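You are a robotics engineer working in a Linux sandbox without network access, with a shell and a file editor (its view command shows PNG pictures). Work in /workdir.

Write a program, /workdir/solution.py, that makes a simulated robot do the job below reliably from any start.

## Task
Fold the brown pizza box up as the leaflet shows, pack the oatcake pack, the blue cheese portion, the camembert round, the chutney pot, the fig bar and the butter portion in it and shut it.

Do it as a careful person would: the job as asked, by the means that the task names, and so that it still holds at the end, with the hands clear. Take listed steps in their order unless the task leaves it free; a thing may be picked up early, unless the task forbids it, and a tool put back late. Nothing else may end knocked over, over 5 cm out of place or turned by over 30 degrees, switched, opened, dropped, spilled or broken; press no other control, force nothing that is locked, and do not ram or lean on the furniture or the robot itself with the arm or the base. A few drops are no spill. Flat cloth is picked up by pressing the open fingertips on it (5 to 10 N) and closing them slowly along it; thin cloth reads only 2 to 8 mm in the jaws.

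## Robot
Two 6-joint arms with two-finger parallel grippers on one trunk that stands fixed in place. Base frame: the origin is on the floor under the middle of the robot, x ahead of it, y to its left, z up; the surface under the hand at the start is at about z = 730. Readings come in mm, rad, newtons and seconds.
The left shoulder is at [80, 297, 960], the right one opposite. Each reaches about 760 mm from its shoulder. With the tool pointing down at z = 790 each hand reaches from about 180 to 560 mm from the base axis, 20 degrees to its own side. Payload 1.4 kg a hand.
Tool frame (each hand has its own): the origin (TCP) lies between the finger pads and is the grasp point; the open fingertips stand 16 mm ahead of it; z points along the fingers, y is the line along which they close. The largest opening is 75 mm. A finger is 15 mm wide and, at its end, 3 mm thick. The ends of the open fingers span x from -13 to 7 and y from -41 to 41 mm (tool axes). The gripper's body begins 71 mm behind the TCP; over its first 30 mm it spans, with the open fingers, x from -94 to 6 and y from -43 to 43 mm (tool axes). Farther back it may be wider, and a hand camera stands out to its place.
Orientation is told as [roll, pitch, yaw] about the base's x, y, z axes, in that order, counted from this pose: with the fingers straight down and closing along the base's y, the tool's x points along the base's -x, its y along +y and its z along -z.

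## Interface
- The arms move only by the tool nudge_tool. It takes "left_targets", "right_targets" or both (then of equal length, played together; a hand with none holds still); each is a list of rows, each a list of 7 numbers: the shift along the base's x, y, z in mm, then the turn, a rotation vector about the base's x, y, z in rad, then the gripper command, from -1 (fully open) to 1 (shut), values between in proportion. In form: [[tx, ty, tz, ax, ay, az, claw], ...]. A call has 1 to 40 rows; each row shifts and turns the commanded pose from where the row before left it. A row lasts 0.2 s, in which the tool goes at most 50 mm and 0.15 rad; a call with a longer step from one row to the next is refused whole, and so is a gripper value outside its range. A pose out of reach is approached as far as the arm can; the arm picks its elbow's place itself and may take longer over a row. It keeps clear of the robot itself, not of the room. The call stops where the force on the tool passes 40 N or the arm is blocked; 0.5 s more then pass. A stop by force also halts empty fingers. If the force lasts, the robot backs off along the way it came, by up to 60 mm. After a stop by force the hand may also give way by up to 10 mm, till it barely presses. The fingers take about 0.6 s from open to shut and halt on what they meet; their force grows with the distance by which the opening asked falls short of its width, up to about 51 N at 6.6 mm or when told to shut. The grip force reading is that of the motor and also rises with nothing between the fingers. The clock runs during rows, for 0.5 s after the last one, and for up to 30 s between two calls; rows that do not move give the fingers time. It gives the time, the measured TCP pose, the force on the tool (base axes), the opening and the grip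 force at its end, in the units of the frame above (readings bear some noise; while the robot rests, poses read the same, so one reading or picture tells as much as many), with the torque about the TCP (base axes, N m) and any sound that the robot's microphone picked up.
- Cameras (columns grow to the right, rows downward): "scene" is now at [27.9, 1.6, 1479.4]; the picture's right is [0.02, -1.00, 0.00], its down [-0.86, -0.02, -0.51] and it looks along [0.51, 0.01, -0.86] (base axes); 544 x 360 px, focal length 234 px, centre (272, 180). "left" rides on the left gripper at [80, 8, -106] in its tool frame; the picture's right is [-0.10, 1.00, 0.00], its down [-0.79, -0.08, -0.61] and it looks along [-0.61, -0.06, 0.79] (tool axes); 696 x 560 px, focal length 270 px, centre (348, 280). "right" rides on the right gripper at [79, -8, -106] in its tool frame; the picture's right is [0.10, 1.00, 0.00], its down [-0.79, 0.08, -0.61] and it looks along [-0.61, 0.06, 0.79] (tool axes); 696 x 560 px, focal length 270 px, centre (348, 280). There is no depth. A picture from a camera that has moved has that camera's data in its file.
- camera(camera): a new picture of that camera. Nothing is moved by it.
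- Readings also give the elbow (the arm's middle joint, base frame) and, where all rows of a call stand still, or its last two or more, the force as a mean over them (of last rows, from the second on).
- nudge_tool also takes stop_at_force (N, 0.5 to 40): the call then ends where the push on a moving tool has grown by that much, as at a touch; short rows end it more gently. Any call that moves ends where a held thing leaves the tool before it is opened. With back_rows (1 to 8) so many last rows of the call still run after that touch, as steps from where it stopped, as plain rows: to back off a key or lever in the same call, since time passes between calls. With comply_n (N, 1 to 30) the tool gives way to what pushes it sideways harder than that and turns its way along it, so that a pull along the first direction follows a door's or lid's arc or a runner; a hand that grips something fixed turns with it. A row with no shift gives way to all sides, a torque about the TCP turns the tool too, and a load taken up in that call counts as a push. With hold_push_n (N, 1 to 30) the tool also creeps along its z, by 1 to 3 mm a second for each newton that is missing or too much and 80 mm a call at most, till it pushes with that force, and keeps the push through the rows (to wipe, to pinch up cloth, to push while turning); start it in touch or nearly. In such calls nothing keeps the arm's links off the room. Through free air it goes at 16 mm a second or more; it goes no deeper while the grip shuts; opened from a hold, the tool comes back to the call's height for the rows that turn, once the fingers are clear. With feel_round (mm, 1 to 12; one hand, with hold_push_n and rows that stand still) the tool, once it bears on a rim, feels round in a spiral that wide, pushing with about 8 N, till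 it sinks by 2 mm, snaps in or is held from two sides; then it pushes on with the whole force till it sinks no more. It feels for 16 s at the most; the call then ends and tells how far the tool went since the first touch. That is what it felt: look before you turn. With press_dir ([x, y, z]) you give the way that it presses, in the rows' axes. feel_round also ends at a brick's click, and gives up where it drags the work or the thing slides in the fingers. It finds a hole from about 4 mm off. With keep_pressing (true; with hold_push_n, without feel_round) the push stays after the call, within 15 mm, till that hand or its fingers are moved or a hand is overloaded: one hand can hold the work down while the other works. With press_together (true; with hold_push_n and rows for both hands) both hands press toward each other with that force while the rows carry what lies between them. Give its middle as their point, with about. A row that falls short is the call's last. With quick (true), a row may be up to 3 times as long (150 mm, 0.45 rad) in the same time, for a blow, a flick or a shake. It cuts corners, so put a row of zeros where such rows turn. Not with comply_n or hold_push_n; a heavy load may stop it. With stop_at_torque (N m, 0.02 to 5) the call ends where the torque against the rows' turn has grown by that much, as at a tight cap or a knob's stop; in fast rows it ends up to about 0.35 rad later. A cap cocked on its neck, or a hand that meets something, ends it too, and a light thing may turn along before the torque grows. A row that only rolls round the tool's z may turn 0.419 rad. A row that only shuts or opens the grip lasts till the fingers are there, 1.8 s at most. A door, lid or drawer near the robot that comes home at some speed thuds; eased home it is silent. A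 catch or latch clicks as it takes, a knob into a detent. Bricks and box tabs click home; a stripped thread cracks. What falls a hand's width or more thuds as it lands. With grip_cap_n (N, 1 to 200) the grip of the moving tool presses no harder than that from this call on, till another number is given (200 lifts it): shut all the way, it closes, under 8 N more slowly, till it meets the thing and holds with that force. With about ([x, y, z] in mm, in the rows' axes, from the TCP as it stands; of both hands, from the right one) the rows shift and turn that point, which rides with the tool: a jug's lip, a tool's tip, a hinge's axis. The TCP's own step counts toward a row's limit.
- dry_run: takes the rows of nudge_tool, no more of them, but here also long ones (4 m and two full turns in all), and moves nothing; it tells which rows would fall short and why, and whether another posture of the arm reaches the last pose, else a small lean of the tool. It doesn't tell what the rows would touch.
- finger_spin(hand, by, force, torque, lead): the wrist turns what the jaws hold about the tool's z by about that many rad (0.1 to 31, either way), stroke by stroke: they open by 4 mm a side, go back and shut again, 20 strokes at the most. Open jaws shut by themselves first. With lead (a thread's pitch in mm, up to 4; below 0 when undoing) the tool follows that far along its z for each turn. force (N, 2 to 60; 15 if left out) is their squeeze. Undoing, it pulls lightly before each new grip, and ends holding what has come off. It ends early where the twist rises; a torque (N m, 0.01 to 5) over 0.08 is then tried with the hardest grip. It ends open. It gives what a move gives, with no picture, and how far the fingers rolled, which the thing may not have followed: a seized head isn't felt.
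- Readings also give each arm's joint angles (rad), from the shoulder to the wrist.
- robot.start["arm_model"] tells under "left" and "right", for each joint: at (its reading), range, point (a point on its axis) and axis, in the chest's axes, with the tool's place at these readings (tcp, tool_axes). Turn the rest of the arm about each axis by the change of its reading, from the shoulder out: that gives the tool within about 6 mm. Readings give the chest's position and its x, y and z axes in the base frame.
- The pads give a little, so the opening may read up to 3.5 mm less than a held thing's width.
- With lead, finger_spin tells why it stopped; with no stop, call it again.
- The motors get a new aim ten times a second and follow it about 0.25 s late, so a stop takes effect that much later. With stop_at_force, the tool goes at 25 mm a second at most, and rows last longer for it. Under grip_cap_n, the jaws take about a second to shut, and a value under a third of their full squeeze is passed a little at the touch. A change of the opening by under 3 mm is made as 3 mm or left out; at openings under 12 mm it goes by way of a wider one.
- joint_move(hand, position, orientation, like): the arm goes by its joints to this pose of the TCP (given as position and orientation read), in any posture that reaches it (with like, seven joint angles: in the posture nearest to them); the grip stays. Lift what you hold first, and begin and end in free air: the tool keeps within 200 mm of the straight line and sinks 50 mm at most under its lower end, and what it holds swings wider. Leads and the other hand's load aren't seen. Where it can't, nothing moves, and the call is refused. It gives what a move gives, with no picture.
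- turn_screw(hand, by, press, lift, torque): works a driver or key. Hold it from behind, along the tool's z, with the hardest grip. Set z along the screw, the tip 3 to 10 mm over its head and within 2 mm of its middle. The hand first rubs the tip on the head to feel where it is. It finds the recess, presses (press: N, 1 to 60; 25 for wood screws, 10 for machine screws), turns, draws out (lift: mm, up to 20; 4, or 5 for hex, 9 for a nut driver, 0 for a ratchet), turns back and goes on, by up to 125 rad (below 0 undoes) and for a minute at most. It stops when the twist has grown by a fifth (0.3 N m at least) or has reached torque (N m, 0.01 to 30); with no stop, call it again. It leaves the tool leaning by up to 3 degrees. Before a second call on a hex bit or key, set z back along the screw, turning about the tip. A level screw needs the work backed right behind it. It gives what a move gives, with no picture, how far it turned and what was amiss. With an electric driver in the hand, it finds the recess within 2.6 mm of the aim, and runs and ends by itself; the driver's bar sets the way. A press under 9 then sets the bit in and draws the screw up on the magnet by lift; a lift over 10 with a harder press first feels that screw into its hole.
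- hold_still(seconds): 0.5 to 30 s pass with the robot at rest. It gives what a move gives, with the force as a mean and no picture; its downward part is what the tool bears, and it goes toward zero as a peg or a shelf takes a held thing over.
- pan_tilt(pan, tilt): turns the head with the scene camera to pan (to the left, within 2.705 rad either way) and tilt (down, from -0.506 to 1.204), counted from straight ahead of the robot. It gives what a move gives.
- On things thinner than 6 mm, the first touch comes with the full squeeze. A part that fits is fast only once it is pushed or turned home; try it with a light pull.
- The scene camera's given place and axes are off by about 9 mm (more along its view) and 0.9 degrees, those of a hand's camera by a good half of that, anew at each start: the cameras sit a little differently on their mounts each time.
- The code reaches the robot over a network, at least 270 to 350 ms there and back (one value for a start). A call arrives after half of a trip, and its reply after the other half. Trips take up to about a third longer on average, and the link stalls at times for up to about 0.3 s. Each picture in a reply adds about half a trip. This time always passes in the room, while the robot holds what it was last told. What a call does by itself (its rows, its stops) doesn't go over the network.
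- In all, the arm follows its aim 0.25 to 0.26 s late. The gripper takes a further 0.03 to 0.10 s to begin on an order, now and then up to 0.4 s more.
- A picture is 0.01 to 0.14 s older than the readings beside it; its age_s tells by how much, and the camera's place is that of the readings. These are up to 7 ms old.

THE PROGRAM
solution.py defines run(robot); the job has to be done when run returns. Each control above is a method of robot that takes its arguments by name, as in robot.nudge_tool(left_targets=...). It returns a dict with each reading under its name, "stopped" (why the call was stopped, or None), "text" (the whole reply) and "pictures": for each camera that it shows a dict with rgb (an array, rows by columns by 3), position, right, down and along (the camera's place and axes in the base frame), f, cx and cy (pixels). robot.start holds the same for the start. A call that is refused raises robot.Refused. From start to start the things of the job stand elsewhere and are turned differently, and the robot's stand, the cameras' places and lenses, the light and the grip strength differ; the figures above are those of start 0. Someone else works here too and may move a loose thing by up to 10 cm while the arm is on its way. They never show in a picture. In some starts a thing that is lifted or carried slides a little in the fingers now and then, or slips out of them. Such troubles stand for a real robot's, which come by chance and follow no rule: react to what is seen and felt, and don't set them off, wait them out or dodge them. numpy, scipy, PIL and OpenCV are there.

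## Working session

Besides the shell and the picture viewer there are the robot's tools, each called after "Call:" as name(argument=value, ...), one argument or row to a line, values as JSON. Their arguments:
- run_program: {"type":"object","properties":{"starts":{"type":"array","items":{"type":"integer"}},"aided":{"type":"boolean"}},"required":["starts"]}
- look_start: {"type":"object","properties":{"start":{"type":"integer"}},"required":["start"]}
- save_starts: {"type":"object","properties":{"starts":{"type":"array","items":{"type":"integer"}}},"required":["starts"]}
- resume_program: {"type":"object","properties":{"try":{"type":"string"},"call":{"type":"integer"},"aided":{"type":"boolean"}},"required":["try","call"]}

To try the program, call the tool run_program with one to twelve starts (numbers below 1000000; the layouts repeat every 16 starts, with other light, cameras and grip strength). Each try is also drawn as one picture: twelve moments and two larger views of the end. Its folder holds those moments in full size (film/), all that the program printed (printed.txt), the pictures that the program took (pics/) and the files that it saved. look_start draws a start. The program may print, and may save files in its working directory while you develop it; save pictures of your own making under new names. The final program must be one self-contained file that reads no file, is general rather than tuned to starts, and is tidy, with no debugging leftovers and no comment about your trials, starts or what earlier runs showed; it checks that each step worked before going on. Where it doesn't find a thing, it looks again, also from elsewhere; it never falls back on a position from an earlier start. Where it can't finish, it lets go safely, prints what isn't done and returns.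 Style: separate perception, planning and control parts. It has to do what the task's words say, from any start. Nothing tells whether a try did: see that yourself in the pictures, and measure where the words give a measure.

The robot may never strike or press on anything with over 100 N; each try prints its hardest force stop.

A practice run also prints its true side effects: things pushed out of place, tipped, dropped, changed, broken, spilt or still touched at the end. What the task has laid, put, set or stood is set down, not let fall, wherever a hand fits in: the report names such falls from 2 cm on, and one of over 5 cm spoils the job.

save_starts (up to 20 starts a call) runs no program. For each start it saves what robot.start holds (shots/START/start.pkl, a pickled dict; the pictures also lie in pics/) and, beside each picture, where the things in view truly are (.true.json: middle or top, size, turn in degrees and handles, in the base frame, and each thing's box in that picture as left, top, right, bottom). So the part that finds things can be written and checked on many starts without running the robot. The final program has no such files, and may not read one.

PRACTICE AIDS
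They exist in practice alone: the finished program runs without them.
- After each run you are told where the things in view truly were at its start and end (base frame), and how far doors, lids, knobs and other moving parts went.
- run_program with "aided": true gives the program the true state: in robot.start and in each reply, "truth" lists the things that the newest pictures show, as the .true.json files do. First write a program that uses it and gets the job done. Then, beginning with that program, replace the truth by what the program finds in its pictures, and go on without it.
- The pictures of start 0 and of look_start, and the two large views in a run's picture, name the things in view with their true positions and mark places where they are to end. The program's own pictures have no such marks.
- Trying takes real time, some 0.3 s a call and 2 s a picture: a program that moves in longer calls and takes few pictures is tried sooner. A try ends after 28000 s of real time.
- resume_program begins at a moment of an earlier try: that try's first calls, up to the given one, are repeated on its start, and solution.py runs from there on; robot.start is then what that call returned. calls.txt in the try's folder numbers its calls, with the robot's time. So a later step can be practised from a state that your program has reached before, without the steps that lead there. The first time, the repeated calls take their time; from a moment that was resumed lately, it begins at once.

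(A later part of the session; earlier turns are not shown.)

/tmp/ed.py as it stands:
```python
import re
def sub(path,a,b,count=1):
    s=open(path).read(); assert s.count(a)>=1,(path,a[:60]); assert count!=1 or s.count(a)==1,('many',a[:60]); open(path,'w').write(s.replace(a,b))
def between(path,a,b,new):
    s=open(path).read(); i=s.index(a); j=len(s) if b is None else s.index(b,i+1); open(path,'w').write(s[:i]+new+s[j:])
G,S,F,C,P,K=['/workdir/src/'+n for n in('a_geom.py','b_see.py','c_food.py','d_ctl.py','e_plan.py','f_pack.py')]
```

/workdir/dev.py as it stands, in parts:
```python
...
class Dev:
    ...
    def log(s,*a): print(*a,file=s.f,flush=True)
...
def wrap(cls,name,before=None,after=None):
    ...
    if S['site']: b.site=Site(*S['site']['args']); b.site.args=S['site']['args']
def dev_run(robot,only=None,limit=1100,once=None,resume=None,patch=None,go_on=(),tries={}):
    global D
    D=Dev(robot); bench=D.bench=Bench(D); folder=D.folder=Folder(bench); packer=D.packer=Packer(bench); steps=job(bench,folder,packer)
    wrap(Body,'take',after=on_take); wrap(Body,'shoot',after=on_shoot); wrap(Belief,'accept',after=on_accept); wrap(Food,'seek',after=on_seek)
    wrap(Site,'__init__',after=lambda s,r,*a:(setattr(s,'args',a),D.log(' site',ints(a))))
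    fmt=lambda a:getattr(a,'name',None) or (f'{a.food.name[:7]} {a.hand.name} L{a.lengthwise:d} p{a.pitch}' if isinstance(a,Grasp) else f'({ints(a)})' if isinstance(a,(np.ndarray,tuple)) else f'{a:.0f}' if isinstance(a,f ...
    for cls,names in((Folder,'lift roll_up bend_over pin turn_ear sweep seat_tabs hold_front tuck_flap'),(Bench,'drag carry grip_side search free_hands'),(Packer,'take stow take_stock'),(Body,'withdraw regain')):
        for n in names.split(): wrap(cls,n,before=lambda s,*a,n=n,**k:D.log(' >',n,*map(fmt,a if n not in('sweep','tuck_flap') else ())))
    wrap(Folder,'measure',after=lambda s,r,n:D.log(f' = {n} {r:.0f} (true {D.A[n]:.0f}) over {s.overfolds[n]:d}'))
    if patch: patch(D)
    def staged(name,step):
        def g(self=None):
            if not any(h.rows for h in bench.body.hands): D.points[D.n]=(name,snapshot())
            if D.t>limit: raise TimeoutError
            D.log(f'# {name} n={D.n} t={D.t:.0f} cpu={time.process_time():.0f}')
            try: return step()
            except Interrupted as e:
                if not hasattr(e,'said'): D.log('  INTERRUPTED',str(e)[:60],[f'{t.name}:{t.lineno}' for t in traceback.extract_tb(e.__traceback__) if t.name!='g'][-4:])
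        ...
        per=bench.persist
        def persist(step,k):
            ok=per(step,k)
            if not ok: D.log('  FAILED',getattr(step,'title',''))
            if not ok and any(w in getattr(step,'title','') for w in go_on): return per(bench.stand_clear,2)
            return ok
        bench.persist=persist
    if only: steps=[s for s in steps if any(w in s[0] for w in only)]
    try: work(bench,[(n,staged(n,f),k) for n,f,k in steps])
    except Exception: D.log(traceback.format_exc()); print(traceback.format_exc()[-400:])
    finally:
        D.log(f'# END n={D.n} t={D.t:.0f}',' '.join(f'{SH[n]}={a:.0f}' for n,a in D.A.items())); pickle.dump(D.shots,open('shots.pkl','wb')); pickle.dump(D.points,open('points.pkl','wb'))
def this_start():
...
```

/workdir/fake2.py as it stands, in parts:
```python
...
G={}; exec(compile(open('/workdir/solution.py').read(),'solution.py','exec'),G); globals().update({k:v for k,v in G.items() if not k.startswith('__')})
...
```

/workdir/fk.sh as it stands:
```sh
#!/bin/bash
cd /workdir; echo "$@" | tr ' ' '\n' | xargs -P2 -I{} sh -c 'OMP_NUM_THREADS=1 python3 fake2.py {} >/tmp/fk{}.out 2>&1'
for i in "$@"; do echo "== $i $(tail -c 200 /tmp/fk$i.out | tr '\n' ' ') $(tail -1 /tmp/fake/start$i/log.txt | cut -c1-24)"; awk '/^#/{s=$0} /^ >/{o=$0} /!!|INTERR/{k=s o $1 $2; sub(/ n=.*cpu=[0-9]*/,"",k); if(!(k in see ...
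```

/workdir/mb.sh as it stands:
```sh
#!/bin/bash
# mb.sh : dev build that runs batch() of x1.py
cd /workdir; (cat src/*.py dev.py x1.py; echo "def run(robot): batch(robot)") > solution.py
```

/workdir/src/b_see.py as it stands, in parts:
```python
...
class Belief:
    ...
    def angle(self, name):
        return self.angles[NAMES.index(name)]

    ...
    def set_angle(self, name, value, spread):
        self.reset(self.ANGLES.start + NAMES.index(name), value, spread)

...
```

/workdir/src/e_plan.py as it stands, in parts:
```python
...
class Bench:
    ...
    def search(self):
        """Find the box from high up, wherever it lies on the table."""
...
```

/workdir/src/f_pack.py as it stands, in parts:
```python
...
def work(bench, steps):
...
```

```bash
cd /workdir; cat src/f_pack.py src/c_food.py; cat fake2.py
```

```text
def finger_outline(width):
    """Points on the outside of the fingers, the gripper's body and its camera, in the tool frame."""
    zs = np.linspace(-65, 16, 12)
    lows, thicks = (np.interp(zs, [-65, -45, -15, 0, 16], v) for v in ([-94, -55, -30, -18, -6], [30, 20, 8, 5, 3]))
    points = [(x, s * (width / 2 + y), z) for z, low, thick in zip(zs, lows, thicks) for x, y in ((low, 2), (7, thick)) for s in (-1, 1)]
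    return np.array(points + [(x, y, z) for x, z in ((-94, -71), (10, -71), (106, -104)) for y in (-50, 0, 50)])


class Grasp:
    """A way to take a food: the hand, whether the jaws span its length, and how far the fingers slant."""

    def __init__(self, food, hand, lengthwise, pitch):
        self.food, self.hand, self.lengthwise, self.pitch = food, hand, lengthwise, pitch
        self.span = food.length if lengthwise else food.width

    def poses(self, place, floor):
        """Fingertip poses that hold the food at a place, each with its cost."""
        hand, centre = self.hand, np.r_[place[:2], floor + self.food.height / 2]
        bearing = hand.bearing(centre)
        headings = bearing + np.array([0, -30, 30, -60, 60]) if self.food.round else place[2] + 90 * self.lengthwise + np.array([0, 180])
        for heading in headings:
            for lean in (0, 5, 10, 15):
                R = turn(turn(UP, bearing) @ EY, -lean) @ turn(UP, heading) @ turn(EY, -self.pitch) @ DOWN_POSE
                low = 1 + 7 * abs(R[2, 0]) + self.span / 2 * abs(R[2, 1])
                tip = np.r_[place[:2], floor + low] + (15 * R[2, 0] + 3) * unit(R[:, 0] * [1, 1, 0])
                if hand.reaches(tip, R) and hand.reaches(np.r_[tip[:2], TABLE + HOVER], R):
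                    yield lean ** 2 / 20 + abs((heading - bearing + 180) % 360 - 180) / 90, tip, R
                    break

    def pick(self):
        return min(self.poses(self.food.place, self.food.floor), key=lambda p: p[0], default=(np.inf,))

    def put(self, frame, slot):
        options = []
        for cost, tip, R in self.poses(np.r_[frame.at(*slot, 0)[:2], frame.place[2] + 90], TABLE + CARD):
            x, y, z = frame.local(tip + (finger_outline(self.span + 9) - tip_offset(0, 0)) @ R.T).T
            inside = np.minimum(92.5 - abs(x), np.minimum(89 - y, y + 94))
            room = min(inside[(z < 54) & (inside > -25)].min(), ((z + 1.4 * (y + 99)) / 1.7)[y < -99].min(initial=99))
            options.append((cost + max(5 - room, 0) ** 2 / 12, tip, R))
        return min(options, key=lambda p: p[0], default=(np.inf,))


class Packer:
    """Moves the foods from the tray into the box."""

    SLOTS = [(51, -39), (0, -39), (51, 33), (-51, -39), (0, 33), (-51, 33)]

    def __init__(self, bench):
        self.bench, self.body = bench, bench.body
        self.packed = []

    def grasps(self, food):
        for hand in self.body.hands:
            for lengthwise in (True,) if food.round else (True, False):
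                for pitch in (5, 15, 25, 33, 41, 50):
                    grasp = Grasp(food, hand, lengthwise, pitch)
                    cost = grasp.pick()[0] + abs(pitch - 15) / 15 + (not lengthwise) + 2 * (hand is self.bench.right)
                    if cost < np.inf:
                        yield cost, grasp

    def plan(self, loose):
        """Share the free slots out among the loose foods; gives (grasp, slot) pairs, the farthest slot first."""
        if not loose:
            return []
        frame = self.bench.frame
        taken = np.array([frame.local(np.r_[food.place[:2], TABLE])[:2] for food in self.packed] + [(999, 999)])
        free = sorted(self.SLOTS, key=lambda slot: -norm((taken - slot) / (51, 72), axis=1).min())[:len(loose)]
        table = []
        for food in loose:
            grasps = sorted(self.grasps(food), key=lambda g: g[0])
            table.append([])
            for slot in free:
                best = (1e3, None)
                for cost, grasp in grasps:
                    if cost < best[0]:
                        best = min(best, (cost + grasp.put(frame, slot)[0], grasp), key=lambda g: g[0])
                table[-1].append(best)
        pairs = zip(*linear_sum_assignment([[cost for cost, _ in row] for row in table]))
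        return sorted([(table[i][k][1], free[k]) for i, k in pairs if table[i][k][1]], key=lambda p: self.SLOTS.index(p[1]))

    def sight(self, hand, food, reach):
        """Measure a food's place anew from where the hand is."""
        return not self.bench.seek_foods(self.bench.food_shot(hand), [food], spots_around(food.place, reach, 4), 0.44)

    def take(self, grasp):
        bench, hand, food = self.bench, grasp.hand, grasp.food
        bench.park(self.body.other(hand))
        for _ in range(3):
            before, pose = food.place.copy(), grasp.pick()[1:]
            if not pose:
                raise Interrupted('out of reach')
            bench.travel(hand, np.r_[pose[0][:2], TABLE + HOVER], pose[1], 75)
            if not self.sight(hand, food, 16):
                food.place = None
                raise Interrupted('food not where expected')
            if norm(food.place[:2] - before[:2]) < 12:
                break
        pose = grasp.pick()[1:]
        if not pose:
            raise Interrupted('out of reach')
        tip, R = pose
        hand.go(tip + 28 * UP, R, min(grasp.span + 19, 75), speed=90)
        hand.rest(1)
        self.body.settle(hand, cap=200)
        hand.go(tip, speed=40)
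        hand.go(force=-1.5 * UP)
        hand.rest(1)
        hand.go(width=grasp.span, squeeze=SHUT)
        hand.rest(9)
        self.body.play(cap=5)
        if not hand.holds(grasp.span - 6, grasp.span + 6):
            raise Interrupted('missed the food')
        hand.aim.width = hand.width

    def set_down(self, hand, tip, R):
        hand.go(tip + 30 * UP, R, speed=70)
        hand.rest(1)
        self.body.settle(hand)
        hand.go(tip, speed=35)
        hand.go(force=-2 * UP)
        hand.rest(2)
        self.body.play()
        self.bench.let_go(hand, hand.width + 10)

    def stow(self, grasp, slot):
        """Set the held food down in its slot, wherever the box is now; if that fails, set it back."""
        bench, hand, food = self.bench, grasp.hand, grasp.food
        searched = False
        for _ in range(5):
            try:
                before, pose = bench.frame, grasp.put(bench.frame, slot)[1:]
                if not pose:
                    break
                bench.park(self.body.other(hand))
                bench.travel(hand, np.r_[pose[0][:2], TABLE + HOVER + 8], pose[1])
                if not bench.look(hand) and not searched:
                    searched = bench.search()
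                elif norm(bench.frame.at(*slot, 0) - before.at(*slot, 0)) < 12:
                    self.set_down(hand, *(grasp.put(bench.frame, slot)[1:] or pose))
                    food.place, food.floor = np.r_[bench.frame.at(*slot, 0)[:2], bench.frame.place[2] + 90], TABLE + CARD
                    return self.packed.append(food)
            except Interrupted:
                hand.cancel()
                if not hand.holds(grasp.span - 6, grasp.span + 4):
                    raise
        _, tip, R = grasp.pick()
        bench.travel(hand, np.r_[tip[:2], TABLE + HOVER], R)
        self.set_down(hand, tip, R)
        raise Interrupted('no room for the food')

    def take_stock(self):
        """See from above which foods lie in the box."""
        bench, missing = self.bench, self.bench.foods
        bench.park(bench.right)
        for spot, heading in (((-20, 30, 130), -45), ((10, 60, 110), -90), ((-20, 0, 110), -10)):
            if missing is bench.foods or any(food in self.packed for food in missing):
                shot = bench.inspect(bench.left, spot, heading)
                spots = [bench.frame.at(*spot, 0)[:2] for spot in spots_around((0, 0), 76, 4)]
                for food in missing:
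                    food.floor = TABLE + CARD
                missing = bench.seek_foods(shot, missing, np.array(spots), 0.48)
        self.packed = [food for food in bench.foods if food not in missing]
        return missing

    def pack(self):
        loose = self.take_stock()
        if not loose:
            return True
        lost = self.bench.scout(loose)
        for grasp, slot in self.plan([food for food in loose if food not in lost]):
            self.take(grasp)
            self.stow(grasp, slot)


def job(bench, folder, packer):
    """The steps in their order: what each one does, its method, and how often it may be tried."""
    return [('find the things', bench.survey, 3), ('fold the near side up', folder.near_side, 16),
            ('fold the far side up', folder.far_side, 14), ('turn the near ears in', folder.near_ears, 6),
            ('lift the front strip', folder.front_edge, 8), ('turn the far ears in', folder.far_ears, 6),
            ('roll the front wall', folder.front_wall, 4),
            ('fold the flap', folder.flap, 12), ('fold the near wing', folder.near_wing, 14),
            ('fold the far wing', folder.far_wing, 14), ('raise the back wall', folder.back_wall, 5),
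            ('pack the foods', packer.pack, 10), ('shut the lid', folder.shut, 3)]


def work(bench, steps):
    for index, (_, step, tries) in enumerate(steps):
        if not bench.persist(step, tries):
            print('Not done:', '; '.join(name for name, *_ in steps[index:]))
            break
    else:
        print('The box is folded, packed and shut.')
    bench.persist(bench.stand_clear, 3)


def run(robot):
    bench = Bench(robot)
    work(bench, job(bench, Folder(bench), Packer(bench)))


def table_edge(views):
    """The x of the table's front edge, from (shot, camera) pairs: the longest straight break along y."""
    xs, ys = np.arange(190, 420, 2.0), np.arange(-620, 200, 5.0)
    grid = np.stack([*np.meshgrid(xs, ys, indexing='ij'), np.full((len(xs), len(ys)), TABLE)], -1)
    votes, counts = 0, 0
    for shot, camera in views:
        pixels, depth = camera.project(grid)
        colours = gaussian_filter1d(lookup(shot.colours, pixels), 2, axis=1)
        seen = (lookup(shot.clear, pixels) > 0.5) & (depth > 50)
        wood = np.median(colours[-25:][seen[-25:]], 0) if seen[-25:].any() else 0
        strange = np.minimum(norm(colours - wood, axis=2), 1.0)
        rise = np.roll(strange, 2, 0) - np.roll(strange, -2, 0)
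        plain = 1 - uniform_filter1d(strange, 15, axis=0, origin=-7)
        seen &= np.roll(seen, 2, 0) & np.roll(seen, -2, 0)
        votes += (np.clip(rise / 0.15, 0, 1) * plain * seen).sum(1)
        counts += seen.sum(1)
    share = (votes / (counts + 30))[2:-2]
    return xs[2:-2][share.argmax()] if share.max() > 0.2 else xs[0]


class Food:
    """A food as a prism of one colour. Its place is x, y and the heading of its long side."""

    def __init__(self, name, length, width, height, hue, hue_spread, saturation):
        self.name, self.length, self.width, self.height = name, length, width, height
        self.hue, self.hue_spread, self.saturation = hue, hue_spread, saturation
        self.round = length == width
        self.place, self.floor = None, TABLE + 4
        if self.round:
            angles = np.arange(24) * 15
            self.normals = np.c_[cos(angles), sin(angles)]
            self.outline = self.normals * width / 2
        else:
            sides = [(1, 0), (0, 1), (-1, 0), (0, -1)]
            self.normals = np.repeat(sides, 6, 0)
            along = np.tile(np.linspace(-0.85, 0.85, 6), 4)[:, None]
            self.outline = (self.normals + along * self.normals[:, ::-1]) * [length / 2, width / 2]

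    @staticmethod
    def spread(places, vectors):
        c, s = cos(places[:, 2:]), sin(places[:, 2:])
        return np.stack([c * vectors[:, 0] - s * vectors[:, 1], s * vectors[:, 0] + c * vectors[:, 1]], -1)

    def colour_map(self, shot):
        hue, saturation, value = cv2.split(shot.hsv)
        low, high = self.saturation
        fits = np.exp(-(((hue - self.hue + 180) % 360 - 180) / self.hue_spread) ** 4)
        fits *= np.clip((saturation - low) / 0.08 + 1, 0, 1) * np.clip((high - saturation) / 0.08 + 1, 0, 1)
        return (fits * np.clip(value / (0.15 if low else 0.25) - 0.8, 0, 1)).astype('f4')

    def fit(self, shot, camera, places, colour, gap):
        """How well the silhouette (judged `gap` mm to either side) and the colour fit at each place."""
        normals, outline = self.spread(places, self.normals), places[:, None, :2] + self.spread(places, self.outline)
        facing = ((camera.position[:2] - outline) * normals).sum(2) > 0

        def pixels(outward, height):
            return camera.project(np.concatenate([outline + outward * normals, np.full_like(outline[..., :1], height)], 2))[0]

        total, count, top = 0, 0, self.floor + self.height
        for height, weight in ((top, 1 - 0.4 * facing), (self.floor, 0.6 * facing)):
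            inner, outer, beyond = (pixels(k * gap, height) for k in (-1, 1, 3))
            a, b, c = (lookup(shot.colours, p) for p in (inner, outer, beyond))
            contrast = np.maximum(norm(a - b, axis=2) - 0.4 * norm(b - c, axis=2), 0)
            weight = weight * (lookup(shot.clear, inner) > 0.5)
            total, count = total + (contrast / (contrast + 0.08) * weight).sum(1), count + weight.sum(1)
        inside = pixels(-5, top)
        seen = lookup(shot.clear, inside) > 0.5
        coloured = (lookup(colour, inside) * seen).sum(1) / np.maximum(seen.sum(1), 1)
        return total / np.maximum(count, 22) * np.minimum(1.4 * coloured, 0.7 + 0.3 * coloured)

    def seek(self, shot, camera, spots):
        """Look for the food around the given spots; gives its best place and the quality of the fit."""
        colour = self.colour_map(shot)
        pixels = camera.project(np.c_[spots, np.full(len(spots), self.floor + self.height)])[0]
        spots = spots[lookup(cv2.blur(colour * shot.clear, (9, 9)), pixels) > 0.3]
        if not len(spots):
            return None, 0.0
        places = np.array([(*spot, yaw) for spot in spots for yaw in ([0] if self.round else range(0, 180, 20))])
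        scores = np.concatenate([self.fit(shot, camera, part, colour, 4) for part in np.array_split(places, len(places) // 20000 + 1)])
        steps, results = np.array(list(np.ndindex(5, 5, 5))) - 2.0, []
        for _ in range(5):
            place = places[scores.argmax()]
            scores = np.where((abs(places - place) < (15, 15, 30)).all(1), 0, scores)
            for size, gap in ((2, 3), (1, 2), (0.5, 1.5)):
                trials = place + steps * size * [1, 1, 0 if self.round else 2.5]
                fits = self.fit(shot, camera, trials, colour, gap)
                place = np.average(trials, 0, np.exp(60 * (fits - fits.max())))
            results.append((place, fits.max()))
        return max(results, key=lambda r: r[1])


def shows_food(shot, camera, points):
    """Whether the green, blue or purple of the foods shows at these points of the room."""
    pixels = camera.project(points)[0]
    hue, saturation, value = lookup(shot.hsv, np.rint(pixels)).T
    seen = lookup(shot.clear, pixels) > 0.5
    return (seen & (saturation > 0.35) & (value > 0.1) & (hue > 75) & (hue < 340)).sum() > 0.01 * seen.sum()


def lower_edge(shot, camera, lines):
    """Which of these lines, listed from the top down, is the lower edge of a lit face over a dark gap, and how clearly."""
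    darkest = np.percentile(lookup(shot.grey, camera.project(lines)[0]), 15, axis=1)
    drop = -gaussian_filter1d(darkest, 1.5, order=1)
    return drop.argmax(), drop.max()


def foods():
    return [Food('oatcake pack', 54, 44, 18, 24, 10, (0.25, 1)), Food('blue cheese portion', 52, 40, 17, 218, 30, (0.12, 1)),
            Food('camembert round', 44, 44, 18, 40, 60, (0, 0.28)), Food('chutney pot', 42, 42, 18, 312, 35, (0.15, 1)),
            Food('fig bar', 55, 30, 17, 105, 30, (0.2, 1)), Food('butter portion', 42, 34, 16, 47, 9, (0.45, 1))]
"""kinematic stand-in: happy path of the plan, flags unreachable poses, near collisions"""
import sys,os,pickle,numpy as np
sys.path.insert(0,'/workdir'); from lay import truth
G={}; exec(compile(open('/workdir/solution.py').read(),'solution.py','exec'),G); globals().update({k:v for k,v in G.items() if not k.startswith('__')})
EDGE={i:342 for i in(0,2,4,6,7,12,14,15,8)}
AIM={}; KEEP=[]; CUR=dict(left=None,right=None); _add=Hand.add_row
def add_row(h,q,lead=1.0): _add(h,q,lead); AIM[id(h.rows[-1])]=q; KEEP.append(h.rows[-1])
Hand.add_row=add_row
class Fake:
    class Refused(Exception): pass
    def __init__(s,i):
        s.start=pickle.load(open(f'/workdir/shots/{i}/start.pkl','rb')); s.r={k:v for k,v in s.start.items() if k!='pictures'}; s.A={h:Arm(s.start,h) for h in('left','right')}
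        s.p={h:np.array(s.r[h+'_position']) for h in s.A}; s.R={h:Rotation.from_euler('xyz',s.r[h+'_orientation']).as_matrix()@DOWN_POSE for h in s.A}; s.q={h:np.array(s.r[h+'_joint angles'])[JOINTS] for h in s.A}; s.t=0; s.said=set()
    def flag(s,k,*a):
        if (k,G['D'].n) not in s.said: s.said.add((k,G['D'].n)); G['D'].log('  !!',k,G['D'].n,*a)
    def nudge_tool(s,left_targets=None,right_targets=None,**kw):
        R={h:r for h,r in(('left',left_targets),('right',right_targets)) if r}; n=len(next(iter(R.values()))); assert 1<=n<=40 and all(len(r)==n for r in R.values()); H={h.name:h for h in G['D'].bench.body.hands}
        for k in range(n):
            for h,rows in R.items():
                r=rows[k]; assert norm(r[:3])<=50 and norm(r[3:6])<=.15 and abs(r[6])<=1
                s.p[h]=s.p[h]+r[:3]; s.R[h]=spin(r[3:6])@s.R[h]; s.q[h],e=s.A[h].follow(s.p[h],s.R[h],s.q[h]); s.r[h+'_gripper_width']=(1-r[6])*37.5
                if e>4: s.flag('SHORT',h,round(e))
                S=s.A[h].spheres(s.q[h],40)[12:]; g=(np.hypot(np.maximum(S[:,0]-135,0),np.maximum(abs(S[:,2]-845)-45,0))-S[:,3]).min()
                if g<16: s.flag('PLATE',h,round(g))
            for h in R: CUR[h]=AIM.get(id(R[h][k]),CUR[h])
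            g=clearance(*[H[h].arm.spheres(CUR[h],s.r[h+'_gripper_width']) for h in s.A]) if all(v is not None for v in CUR.values()) else 99
            if g<12: s.flag('ARMGAP',round(g))
        for h in R:
            p,Rr=s.A[h].pose(H[h].aim.plain-H[h].aim.torque/STIFFNESS)
            s.r[h+'_position']=list(p); s.r[h+'_orientation']=list(Rotation.from_matrix(Rr@DOWN_POSE).as_euler('xyz')); s.r[h+'_joint angles']=list(np.insert(s.q[h],2,0))
            if H[h].aim.squeeze: s.r[h+'_gripper_width']=H[h].aim.width
        s.t+=n*.2+.85; s.r['time_s']=s.t
        return dict(s.r,stopped=None,**({'heard':'click, click'} if kw.get('grip_cap_n')==12 else {}))
    def hold_still(s,seconds): s.t+=seconds+.3; s.r['time_s']=s.t; return dict(s.r,stopped=None)
    def joint_move(s,**k): return s.hold_still(1)
    def camera(s,camera): s.t+=.5; return dict(pictures=s.start['pictures'])
i=int(sys.argv[1]); T=truth(i); b=T['brown pizza box']
def find(B,*a):
    if not G['D'].bench.located: B.reset(B.PLACE,[*b['centre'][:2],b['yaw']%360-180],(2,2,1))
    return True
def track(B,shot,unknown=None,doubtful=()):
    if unknown and 'inner' in unknown: B.set_angle('inner',B.angle('inner'),1)
    if unknown and 'lid' in unknown: B.set_angle('lid',max(B.angle('lid'),81),1)
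    return True
def seek(f,shot,camera,spots):
    p=f.place if f in G['D'].packer.packed else np.r_[T[f.name]['centre'][:2],T[f.name]['yaw']+90]
    return p,float(norm(spots-p[:2],axis=1).min()<8)
Belief.find,Belief.track,Food.seek=find,track,seek; Shot.mask_robot=lambda *a:0; G['shows_food']=lambda *a:False; G['table_edge']=lambda v:EDGE.get(i,242)
os.makedirs(f'/tmp/fake/start{i}',exist_ok=True); os.chdir(f'/tmp/fake/start{i}'); G['run'](Fake(i))
```

```bash
cd /workdir; cat > /tmp/e3.py <<'E'
import sys; sys.path.insert(0,'/tmp')
from ed import *
sub('/workdir/dev.py',"seat_tabs hold_front tuck_flap'","seat_tabs hold_front tuck_flap stand_lid_up back_stop lower_lid'")
sub('/workdir/dev.py',"a if n not in('sweep','tuck_flap') else ()","a if n not in('sweep','lower_lid') else ()")
sub('/workdir/dev.py',"    if patch: patch(D)","    wrap(Folder,'lid_angle',after=lambda s,r:D.log(f' = lid {r:.1f} (true {D.A[\"back\"]+D.A[\"lid\"]-89:.1f})'))\n    if patch: patch(D)")
sub('/workdir/fake2.py',"G['shows_food']=lambda *a:False;","G['shows_food']=lambda *a:False; G['lower_edge']=lambda *a:(0,0.);")
E
python3 /tmp/e3.py
cat > x1.py <<'E'
def last_looks(D):
    if D.t<1440 and D.bench.belief.angle('lid')>25:
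        D.bench.belief.set_angle('lid',90,5); D.bench.belief.set_angle('back',90,3); D.bench.doubts={}
        with suppress(Interrupted): D.bench.search()
def batch(robot):
    dev_run(robot,limit=1450,tries={'roll':3,'shut':2,'raise':4},last=last_looks)
E
python3 - <<'E'
import sys; sys.path.insert(0,'/tmp')
from ed import *
sub('/workdir/dev.py',"go_on=(),tries={}):","go_on=(),tries={},last=None):")
sub('/workdir/dev.py',"    try: work(bench,[(n,staged(n,f),k) for n,f,k in steps])\n","    try:\n        work(bench,[(n,staged(n,f),k) for n,f,k in steps])\n        if last: last(D)\n")
E
./mb.sh; time ./fk.sh 1 3 6 9 10 0
```

```text
== 1 The box is folded, packed and shut.  # END n=317 t=893 base=0
== 3 The box is folded, packed and shut.  # END n=310 t=871 base=0
# raise the back wall  > hold_front   !! ARMGAP 216 9
== 6 The box is folded, packed and shut.  # END n=319 t=895 base=0
== 9 The box is folded, packed and shut.  # END n=320 t=900 base=0
== 10 The box is folded, packed and shut.  # END n=320 t=901 base=0
# raise the back wall  > hold_front   !! ARMGAP 222 12
== 0 The box is folded, packed and shut.  # END n=315 t=890 base=0
# raise the back wall  > hold_front   !! ARMGAP 219 10
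real	0m59.680s
user	1m49.335s
sys	0m1.:00s
```

Call:
run_program(
  starts=[112,113,114,115,116,117,118,119,120,121,122,123],
  aided=true,
)

```text
start 112: the program ran to its end; ended at 1143 s after 402 calls; force stops 1, the hardest at 40 N; side effects: none; picture: runs/063_start112/film.png
truly, at the start (base frame, mm): brown pizza box middle [495.0, -238.0, 731.0], turned 177.0 degrees; oatcake pack middle [366.0, 187.0, 743.0], turned -81.0 degrees; blue cheese portion middle [378.0, 112.0, 742.0], turned -81.0 degrees; camembert round middle [450.0, 201.0, 743.0], turned -81.0 degrees; chutney pot middle [462.0, 127.0, 743.0], turned -81.0 degrees; fig bar middle [534.0, 216.0, 742.0], turned -81.0 degrees; butter portion middle [546.0, 141.0, 742.0], turned -81.0 degrees; brown pizza box right front ear middle [382.0, -108.0, 731.0], turned to -0.0 degrees (shut 90.0, open 0.0); brown pizza box right side middle [376.0, -233.0, 731.0], turned to 0.0 degrees (shut 90.0, open 0.0); brown pizza box front wall middle [501.0, -114.0, 731.0], turned to -0.0 degrees (shut 90.0, open 0.0); brown pizza box wall top middle [502.0, -87.0, 731.0], turned to -0.0 degrees (shut 90.0, open 0.0); brown pizza box inner wall middle [503.0, -59.0, 731.0], turned to 0.0 degrees (shut 90.0, open 0.0); brown pizza box right back ear middle [371.0, -356.0, 731.0], turned to 0.0 degrees (shut 90.0, open 0.0); brown pizza box back wall middle [489.0, -362.0, 731.0], turned to -0.0 degrees (shut 90.0, open 0.0); brown pizza box left front ear middle [619.0, -119.0, 731.0], turned to -0.0 degrees (shut 90.0, open 0.0); steel tray middle [456.0, 164.0, 736.0], turned -81.0 degrees
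truly, at the end (base frame, mm): brown pizza box middle [423.0, -95.0, 731.0], turned 176.0 degrees; brown pizza box back wall middle [415.0, -195.0, 756.0], turned to 87.1 degrees (shut 90.0, open 0.0); brown pizza box right back ear middle [349.0, -186.0, 756.0], turned to 89.4 degrees (shut 90.0, open 0.0); brown pizza box lid middle [422.0, -102.0, 786.0], turned to 89.5 degrees (shut 90.0, open 0.0); brown pizza box right lid wing middle [333.0, -91.0, 767.0], turned to 88.8 degrees (shut 90.0, open 0.0); brown pizza box right side middle [329.0, -88.0, 756.0], turned to 89.9 degrees (shut 90.0, open 0.0); brown pizza box left side middle [517.0, -102.0, 756.0], turned to 89.5 degrees (shut 90.0, open 0.0); steel tray middle [456.0, 164.0, 736.0], turned -81.0 degrees; brown pizza box lid flap middle [429.0, -7.0, 771.0], turned to 89.3 degrees (shut 90.0, open 0.0); brown pizza box wall top middle [430.0, 1.0, 781.0], turned to 84.4 degrees (shut 90.0, open 0.0); brown pizza box inner wall middle [429.0, -3.0, 757.0], turned to 94.7 degrees (shut 90.0, open 0.0); brown pizza box right front ear middle [365.0, 6.0, 756.0], turned to 89.6 degrees (shut 90.0, open 0.0); brown pizza box front wall middle [430.0, 4.0, 756.0], turned to 89.4 degrees (shut 90.0, open 0.0); pizza box leaflet middle [762.0, -245.0, 863.0], turned -101.0 degrees
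truly, parts that move: brown pizza box right front ear turns from 90 (shut) to 0 (open) degrees: -0 at the start, -12.1 to 150.8 on the way, 89.6 at the end; brown pizza box right side turns from 90 (shut) to 0 (open) degrees: 0 at the start, 0 to 141.8 on the way, 89.9 at the end; brown pizza box front wall turns from 90 (shut) to 0 (open) degrees: -0 at the start, -1.3 to 90.7 on the way, 89.4 at the end; brown pizza box wall top turns from 90 (shut) to 0 (open) degrees: -0 at the start, -0.1 to 97.1 on the way, 84.4 at the end; brown pizza box inner wall turns from 90 (shut) to 0 (open) degrees: 0 at the start, 0 to 111.2 on the way, 94.7 at the end; brown pizza box right back ear turns from 90 (shut) to 0 (open) degrees: 0 at the start, -12.4 to 150.1 on the way, 89.4 at the end; brown pizza box back wall turns from 90 (shut) to 0 (open) degrees: -0 at the start, -0.9 to 90.6 on the way, 87.1 at the end; brown pizza box left front ear turns from 90 (shut) to 0 (open) degrees: -0 at the start, -27.8 to 149.7 on the way, 89.6 at the end
The box is folded, packed and shut.

start 113: the program ran to its end; ended at 1156 s after 417 calls; force stops 0; side effects: none; picture: runs/063_start113/film.png
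truly, at the start (base frame, mm): brown pizza box middle [403.0, -279.0, 731.0], turned 154.0 degrees; oatcake pack middle [350.0, 71.0, 743.0], turned -87.0 degrees; brown pizza box inside top [402.0, -281.0, 733.0], turned 154.0 degrees; blue cheese portion middle [355.0, -5.0, 742.0], turned -87.0 degrees; camembert round middle [435.0, 76.0, 743.0], turned -87.0 degrees; chutney pot middle [440.0, 0.0, 743.0], turned -87.0 degrees; fig bar middle [520.0, 81.0, 742.0], turned -87.0 degrees; butter portion middle [525.0, 5.0, 742.0], turned -87.0 degrees; brown pizza box right side middle [296.0, -228.0, 731.0], turned to 0.0 degrees (shut 90.0, open 0.0); brown pizza box right front ear middle [351.0, -115.0, 731.0], turned to -0.0 degrees (shut 90.0, open 0.0); brown pizza box front wall middle [457.0, -168.0, 731.0], turned to -0.0 degrees (shut 90.0, open 0.0); brown pizza box wall top middle [469.0, -143.0, 731.0], turned to -0.0 degrees (shut 90.0, open 0.0); brown pizza box inner wall middle [481.0, -118.0, 731.0], turned to 0.0 degrees (shut 90.0, open 0.0); brown pizza box right back ear middle [243.0, -339.0, 731.0], turned to 0.0 degrees (shut 90.0, open 0.0); brown pizza box back wall middle [349.0, -391.0, 731.0], turned to -0.0 degrees (shut 90.0, open 0.0); brown pizza box left side middle [510.0, -331.0, 731.0], turned to 0.0 degrees (shut 90.0, open 0.0)
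truly, at the end (base frame, mm): brown pizza box middle [417.0, -190.0, 731.0], turned 179.0 degrees; oatcake pack middle [464.0, -231.0, 742.0], turned 178.0 degrees; brown pizza box inside top [417.0, -192.0, 733.0], turned 179.0 degrees; blue cheese portion middle [413.0, -230.0, 741.0], turned 178.0 degrees; camembert round middle [435.0, 76.0, 743.0], turned -87.0 degrees; chutney pot middle [467.0, -159.0, 742.0], turned -105.0 degrees; fig bar middle [520.0, 81.0, 742.0], turned -87.0 degrees; butter portion middle [360.0, -232.0, 741.0], turned 178.0 degrees; brown pizza box lid flap middle [410.0, -491.0, 865.0], turned to 78.8 degrees (shut 90.0, open 0.0); brown pizza box right lid wing middle [322.0, -406.0, 819.0], turned to 90.0 degrees (shut 90.0, open 0.0); brown pizza box lid middle [412.0, -415.0, 801.0], turned to -1.4 degrees (shut 90.0, open 0.0); brown pizza box left lid wing middle [503.0, -410.0, 819.0], turned to 86.7 degrees (shut 90.0, open 0.0); brown pizza box right back ear middle [348.0, -287.0, 756.0], turned to 84.9 degrees (shut 90.0, open 0.0); brown pizza box back wall middle [414.0, -311.0, 744.0], turned to 29.9 degrees (shut 90.0, open 0.0); brown pizza box left back ear middle [482.0, -290.0, 756.0], turned to 84.7 degrees (shut 90.0, open 0.0); steel tray middle [437.0, 38.0, 736.0], turned -87.0 degrees
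truly, parts that move: brown pizza box right side turns from 90 (shut) to 0 (open) degrees: 0 at the start, 0 to 145.9 on the way, 89.8 at the end; brown pizza box right front ear turns from 90 (shut) to 0 (open) degrees: -0 at the start, -23 to 150.7 on the way, 89.6 at the end; brown pizza box front wall turns from 90 (shut) to 0 (open) degrees: -0 at the start, -1.1 to 90.6 on the way, 89.5 at the end; brown pizza box wall top turns from 90 (shut) to 0 (open) degrees: -0 at the start, -0.1 to 97.5 on the way, 81.1 at the end; brown pizza box inner wall turns from 90 (shut) to 0 (open) degrees: 0 at the start, -0.7 to 111.6 on the way, 97.9 at the end; brown pizza box right back ear turns from 90 (shut) to 0 (open) degrees: 0 at the start, -23.4 to 149.9 on the way, 84.9 at the end; brown pizza box back wall turns from 90 (shut) to 0 (open) degrees: -0 at the start, -1.8 to 29.9 on the way, 29.9 at the end; brown pizza box left side turns from 90 (shut) to 0 (open) degrees: 0 at the start, 0 to 147.3 on the way, 89.5 at the end
Not done: pack the foods; shut the lid

start 114: the program ran to its end; ended at 1293 s after 445 calls; force stops 1, the hardest at 40 N; side effects: none; picture: runs/063_start114/film.png
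truly, at the start (base frame, mm): brown pizza box middle [547.0, -152.0, 731.0], turned 158.0 degrees; oatcake pack middle [489.0, 178.0, 743.0], turned 5.0 degrees; brown pizza box inside top [546.0, -154.0, 733.0], turned 158.0 degrees; blue cheese portion middle [565.0, 184.0, 742.0], turned 5.0 degrees; camembert round middle [482.0, 262.0, 743.0], turned 5.0 degrees; chutney pot middle [558.0, 269.0, 743.0], turned 5.0 degrees; fig bar middle [475.0, 347.0, 742.0], turned 5.0 degrees; butter portion middle [551.0, 353.0, 742.0], turned 5.0 degrees; brown pizza box right side middle [436.0, -109.0, 731.0], turned to 0.0 degrees (shut 90.0, open 0.0); brown pizza box right front ear middle [483.0, 8.0, 731.0], turned to -0.0 degrees (shut 90.0, open 0.0); brown pizza box right back ear middle [391.0, -223.0, 731.0], turned to 0.0 degrees (shut 90.0, open 0.0); brown pizza box right lid wing middle [355.0, -340.0, 731.0], turned to 0.0 degrees (shut 90.0, open 0.0); brown pizza box front wall middle [592.0, -37.0, 731.0], turned to -0.0 degrees (shut 90.0, open 0.0); brown pizza box back wall middle [501.0, -267.0, 731.0], turned to -0.0 degrees (shut 90.0, open 0.0); brown pizza box wall top middle [603.0, -11.0, 731.0], turned to -0.0 degrees (shut 90.0, open 0.0); brown pizza box inner wall middle [613.0, 14.0, 731.0], turned to 0.0 degrees (shut 90.0, open 0.0)
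truly, at the end (base frame, mm): brown pizza box middle [449.0, -92.0, 731.0], turned 178.0 degrees; brown pizza box right back ear middle [379.0, -186.0, 756.0], turned to 89.4 degrees (shut 90.0, open 0.0); brown pizza box back wall middle [445.0, -193.0, 756.0], turned to 87.2 degrees (shut 90.0, open 0.0); brown pizza box lid middle [449.0, -100.0, 784.0], turned to 90.5 degrees (shut 90.0, open 0.0); brown pizza box right lid wing middle [360.0, -92.0, 765.0], turned to 89.9 degrees (shut 90.0, open 0.0); brown pizza box right side middle [355.0, -89.0, 756.0], turned to 89.4 degrees (shut 90.0, open 0.0); steel tray middle [520.0, 265.0, 736.0], turned 5.0 degrees; brown pizza box left side middle [543.0, -96.0, 756.0], turned to 89.5 degrees (shut 90.0, open 0.0); brown pizza box wall top middle [453.0, 4.0, 781.0], turned to 83.6 degrees (shut 90.0, open 0.0); brown pizza box lid flap middle [452.0, -5.0, 768.0], turned to 88.7 degrees (shut 90.0, open 0.0); brown pizza box inner wall middle [452.0, 0.0, 757.0], turned to 95.5 degrees (shut 90.0, open 0.0); brown pizza box front wall middle [453.0, 7.0, 756.0], turned to 89.4 degrees (shut 90.0, open 0.0)
truly, parts that move: brown pizza box right side turns from 90 (shut) to 0 (open) degrees: 0 at the start, 0 to 138.5 on the way, 89.4 at the end; brown pizza box right front ear turns from 90 (shut) to 0 (open) degrees: -0 at the start, -5.9 to 150.8 on the way, 89.6 at the end; brown pizza box right back ear turns from 90 (shut) to 0 (open) degrees: 0 at the start, -6.1 to 149.4 on the way, 89.4 at the end; brown pizza box right lid wing turns from 90 (shut) to 0 (open) degrees: 0 at the start, 0 to 153.1 on the way, 89.9 at the end; brown pizza box front wall turns from 90 (shut) to 0 (open) degrees: -0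 at the start, -1.6 to 90.6 on the way, 89.4 at the end; brown pizza box back wall turns from 90 (shut) to 0 (open) degrees: -0 at the start, -1.9 to 90.6 on the way, 87.2 at the end; brown pizza box wall top turns from 90 (shut) to 0 (open) degrees: -0 at the start, -0.2 to 97.1 on the way, 83.6 at the end; brown pizza box inner wall turns from 90 (shut) to 0 (open) degrees: 0 at the start, -0.1 to 109.1 on the way, 95.5 at the end
The box is folded, packed and shut.

start 115: the program ran to its end; ended at 1116 s after 407 calls; force stops 0; side effects: none; picture: runs/063_start115/film.png
truly, at the start (base frame, mm): brown pizza box middle [419.0, -136.0, 731.0], turned -179.0 degrees; oatcake pack middle [337.0, 185.0, 743.0], turned -85.0 degrees; brown pizza box inside top [419.0, -138.0, 733.0], turned -179.0 degrees; blue cheese portion middle [343.0, 109.0, 742.0], turned -85.0 degrees; camembert round middle [422.0, 192.0, 743.0], turned -85.0 degrees; chutney pot middle [428.0, 117.0, 743.0], turned -85.0 degrees; fig bar middle [506.0, 200.0, 742.0], turned -85.0 degrees; butter portion middle [513.0, 124.0, 742.0], turned -85.0 degrees; steel tray middle [425.0, 154.0, 736.0], turned -85.0 degrees; brown pizza box right front ear middle [297.0, -14.0, 731.0], turned to -0.0 degrees (shut 90.0, open 0.0); brown pizza box inner wall middle [414.0, 43.0, 731.0], turned to 0.0 degrees (shut 90.0, open 0.0); brown pizza box right side middle [300.0, -139.0, 731.0], turned to 0.0 degrees (shut 90.0, open 0.0); brown pizza box wall top middle [415.0, 15.0, 731.0], turned to -0.0 degrees (shut 90.0, open 0.0); brown pizza box front wall middle [415.0, -12.0, 731.0], turned to -0.0 degrees (shut 90.0, open 0.0); brown pizza box right back ear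 middle [303.0, -262.0, 731.0], turned to 0.0 degrees (shut 90.0, open 0.0); brown pizza box left front ear middle [534.0, -8.0, 731.0], turned to -0.0 degrees (shut 90.0, open 0.0)
truly, at the end (base frame, mm): brown pizza box middle [424.0, -92.0, 731.0], turned 179.0 degrees; oatcake pack middle [476.0, -58.0, 742.0], turned 0.0 degrees; brown pizza box inside top [424.0, -94.0, 733.0], turned 179.0 degrees; blue cheese portion middle [473.0, -135.0, 741.0], turned 178.0 degrees; camembert round middle [423.0, -133.0, 742.0], turned -119.0 degrees; chutney pot middle [428.0, 118.0, 743.0], turned -85.0 degrees; fig bar middle [502.0, 200.0, 742.0], turned -84.0 degrees; butter portion middle [376.0, -129.0, 741.0], turned 0.0 degrees; brown pizza box lid flap middle [419.0, -383.0, 882.0], turned to 72.7 degrees (shut 90.0, open 0.0); brown pizza box right lid wing middle [330.0, -302.0, 827.0], turned to 88.2 degrees (shut 90.0, open 0.0); brown pizza box lid middle [420.0, -311.0, 809.0], turned to 4.7 degrees (shut 90.0, open 0.0); steel tray middle [425.0, 155.0, 736.0], turned -85.0 degrees; brown pizza box left lid wing middle [510.0, -305.0, 827.0], turned to 89.3 degrees (shut 90.0, open 0.0); red napkin middle [665.0, 298.0, 747.0], its own corners [[644.0, 402.0, 731.0], [571.0, 286.0, 735.0], [656.0, 154.0, 756.0], [767.0, 354.0, 731.0]], 35% lying open; brown pizza box wall top middle [425.0, 4.0, 781.0], turned to 84.8 degrees (shut 90.0, open 0.0); brown pizza box right back ear middle [355.0, -189.0, 756.0], turned to 85.0 degrees (shut 90.0, open 0.0)
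truly, parts that move: brown pizza box right front ear turns from 90 (shut) to 0 (open) degrees: -0 at the start, -4.4 to 151 on the way, 89.6 at the end; brown pizza box inner wall turns from 90 (shut) to 0 (open) degrees: 0 at the start, 0 to 110.9 on the way, 94.3 at the end; brown pizza box right side turns from 90 (shut) to 0 (open) degrees: 0 at the start, 0 to 137.5 on the way, 89.3 at the end; brown pizza box wall top turns from 90 (shut) to 0 (open) degrees: -0 at the start, -0.2 to 97.3 on the way, 84.8 at the end; brown pizza box front wall turns from 90 (shut) to 0 (open) degrees: -0 at the start, -1 to 90.6 on the way, 89.4 at the end; brown pizza box right back ear turns from 90 (shut) to 0 (open) degrees: 0 at the start, -4.5 to 150.8 on the way, 85 at the end; brown pizza box left front ear turns from 90 (shut) to 0 (open) degrees: -0 at the start, -27.8 to 142.3 on the way, 89.6 at the end; brown pizza box back wall turns from 90 (shut) to 0 (open) degrees: -0 at the start, -1.5 to 29.9 on the way, 29.9 at the end
Not done: pack the foods; shut the lid

start 116: the program ran to its end; ended at 1409 s after 513 calls; force stops 0; side effects: none; picture: runs/063_start116/film.png
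truly, at the start (base frame, mm): brown pizza box middle [508.0, -145.0, 731.0], turned -178.0 degrees; oatcake pack middle [455.0, 143.0, 743.0], turned 18.0 degrees; brown pizza box inside top [508.0, -147.0, 733.0], turned -178.0 degrees; blue cheese portion middle [528.0, 166.0, 742.0], turned 18.0 degrees; camembert round middle [429.0, 223.0, 743.0], turned 18.0 degrees; chutney pot middle [501.0, 247.0, 743.0], turned 18.0 degrees; fig bar middle [402.0, 304.0, 742.0], turned 18.0 degrees; butter portion middle [474.0, 328.0, 742.0], turned 18.0 degrees; brown pizza box right front ear middle [384.0, -25.0, 731.0], turned to -0.0 degrees (shut 90.0, open 0.0); brown pizza box right side middle [389.0, -150.0, 731.0], turned to 0.0 degrees (shut 90.0, open 0.0); steel tray middle [465.0, 235.0, 736.0], turned 18.0 degrees; brown pizza box front wall middle [503.0, -22.0, 731.0], turned to -0.0 degrees (shut 90.0, open 0.0); brown pizza box wall top middle [502.0, 6.0, 731.0], turned to -0.0 degrees (shut 90.0, open 0.0); brown pizza box inner wall middle [501.0, 34.0, 731.0], turned to 0.0 degrees (shut 90.0, open 0.0); brown pizza box right back ear middle [394.0, -273.0, 731.0], turned to 0.0 degrees (shut 90.0, open 0.0); brown pizza box back wall middle [513.0, -269.0, 731.0], turned to -0.0 degrees (shut 90.0, open 0.0)
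truly, at the end (base frame, mm): brown pizza box middle [451.0, -104.0, 731.0], turned 178.0 degrees; brown pizza box inside top [451.0, -105.0, 733.0], turned 178.0 degrees; brown pizza box right back ear middle [381.0, -196.0, 756.0], turned to 91.1 degrees (shut 90.0, open 0.0); brown pizza box back wall middle [448.0, -202.0, 756.0], turned to 90.5 degrees (shut 90.0, open 0.0); brown pizza box lid middle [451.0, -108.0, 777.0], turned to 91.5 degrees (shut 90.0, open 0.0); brown pizza box right lid wing middle [361.0, -102.0, 758.0], turned to 87.9 degrees (shut 90.0, open 0.0); brown pizza box right side middle [357.0, -100.0, 756.0], turned to 89.4 degrees (shut 90.0, open 0.0); steel tray middle [465.0, 235.0, 736.0], turned 18.0 degrees; brown pizza box left side middle [546.0, -107.0, 756.0], turned to 89.5 degrees (shut 90.0, open 0.0); brown pizza box wall top middle [455.0, -8.0, 781.0], turned to 85.7 degrees (shut 90.0, open 0.0); brown pizza box inner wall middle [455.0, -11.0, 757.0], turned to 93.4 degrees (shut 90.0, open 0.0); brown pizza box front wall middle [455.0, -4.0, 756.0], turned to 89.4 degrees (shut 90.0, open 0.0)
truly, parts that move: brown pizza box right front ear turns from 90 (shut) to 0 (open) degrees: -0 at the start, -4.7 to 150.9 on the way, 89.6 at the end; brown pizza box right side turns from 90 (shut) to 0 (open) degrees: 0 at the start, 0 to 137.8 on the way, 89.4 at the end; brown pizza box front wall turns from 90 (shut) to 0 (open) degrees: -0 at the start, -1 to 90.7 on the way, 89.4 at the end; brown pizza box wall top turns from 90 (shut) to 0 (open) degrees: -0 at the start, -0.1 to 97.6 on the way, 85.7 at the end; brown pizza box inner wall turns from 90 (shut) to 0 (open) degrees: 0 at the start, 0 to 111.7 on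 the way, 93.4 at the end; brown pizza box right back ear turns from 90 (shut) to 0 (open) degrees: 0 at the start, -4.9 to 149.9 on the way, 91.1 at the end; brown pizza box back wall turns from 90 (shut) to 0 (open) degrees: -0 at the start, -1.2 to 90.6 on the way, 90.5 at the end; brown pizza box right lid wing turns from 90 (shut) to 0 (open) degrees: 0 at the start, 0 to 139.7 on the way, 87.9 at the end
The box is folded, packed and shut.

start 117: the program ran to its end; ended at 1144 s after 407 calls; force stops 0; side effects: none; picture: runs/063_start117/film.png
truly, at the start (base frame, mm): brown pizza box middle [394.0, -192.0, 731.0], turned 174.0 degrees; oatcake pack middle [305.0, 111.0, 743.0], turned 9.0 degrees; brown pizza box inside top [394.0, -194.0, 733.0], turned 174.0 degrees; blue cheese portion middle [380.0, 122.0, 742.0], turned 9.0 degrees; camembert round middle [293.0, 195.0, 743.0], turned 9.0 degrees; chutney pot middle [368.0, 206.0, 743.0], turned 9.0 degrees; fig bar middle [280.0, 279.0, 742.0], turned 9.0 degrees; butter portion middle [355.0, 290.0, 742.0], turned 9.0 degrees; brown pizza box right front ear middle [290.0, -55.0, 731.0], turned to -0.0 degrees (shut 90.0, open 0.0); brown pizza box front wall middle [408.0, -69.0, 731.0], turned to -0.0 degrees (shut 90.0, open 0.0); brown pizza box wall top middle [411.0, -41.0, 731.0], turned to -0.0 degrees (shut 90.0, open 0.0); brown pizza box right side middle [276.0, -179.0, 731.0], turned to 0.0 degrees (shut 90.0, open 0.0); brown pizza box inner wall middle [414.0, -14.0, 731.0], turned to 0.0 degrees (shut 90.0, open 0.0); steel tray middle [330.0, 200.0, 736.0], turned 9.0 degrees; brown pizza box left front ear middle [526.0, -81.0, 731.0], turned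 to -0.0 degrees (shut 90.0, open 0.0); brown pizza box right back ear middle [262.0, -301.0, 731.0], turned to 0.0 degrees (shut 90.0, open 0.0)
truly, at the end (base frame, mm): brown pizza box middle [413.0, -100.0, 731.0], turned 176.0 degrees; brown pizza box back wall middle [406.0, -200.0, 756.0], turned to 87.2 degrees (shut 90.0, open 0.0); brown pizza box right back ear middle [340.0, -191.0, 756.0], turned to 89.4 degrees (shut 90.0, open 0.0); brown pizza box lid middle [412.0, -108.0, 784.0], turned to 90.4 degrees (shut 90.0, open 0.0); steel tray middle [330.0, 198.0, 736.0], turned 9.0 degrees; brown pizza box right lid wing middle [323.0, -97.0, 765.0], turned to 87.7 degrees (shut 90.0, open 0.0); brown pizza box right side middle [319.0, -94.0, 756.0], turned to 89.4 degrees (shut 90.0, open 0.0); brown pizza box left side middle [507.0, -107.0, 756.0], turned to 89.4 degrees (shut 90.0, open 0.0); brown pizza box wall top middle [419.0, -4.0, 781.0], turned to 86.1 degrees (shut 90.0, open 0.0); brown pizza box lid flap middle [419.0, -13.0, 768.0], turned to 88.7 degrees (shut 90.0, open 0.0); brown pizza box inner wall middle [419.0, -8.0, 757.0], turned to 93.0 degrees (shut 90.0, open 0.0); brown pizza box right front ear middle [355.0, 0.0, 756.0], turned to 89.6 degrees (shut 90.0, open 0.0); brown pizza box front wall middle [420.0, -1.0, 756.0], turned to 89.4 degrees (shut 90.0, open 0.0); red napkin middle [615.0, 348.0, 747.0], its own corners [[594.0, 452.0, 731.0], [522.0, 335.0, 735.0], [606.0, 204.0, 756.0], [717.0, 404.0, 731.0]], 35% lying open; pizza box leaflet middle [723.0, -94.0, 863.0], turned -73.0 degrees
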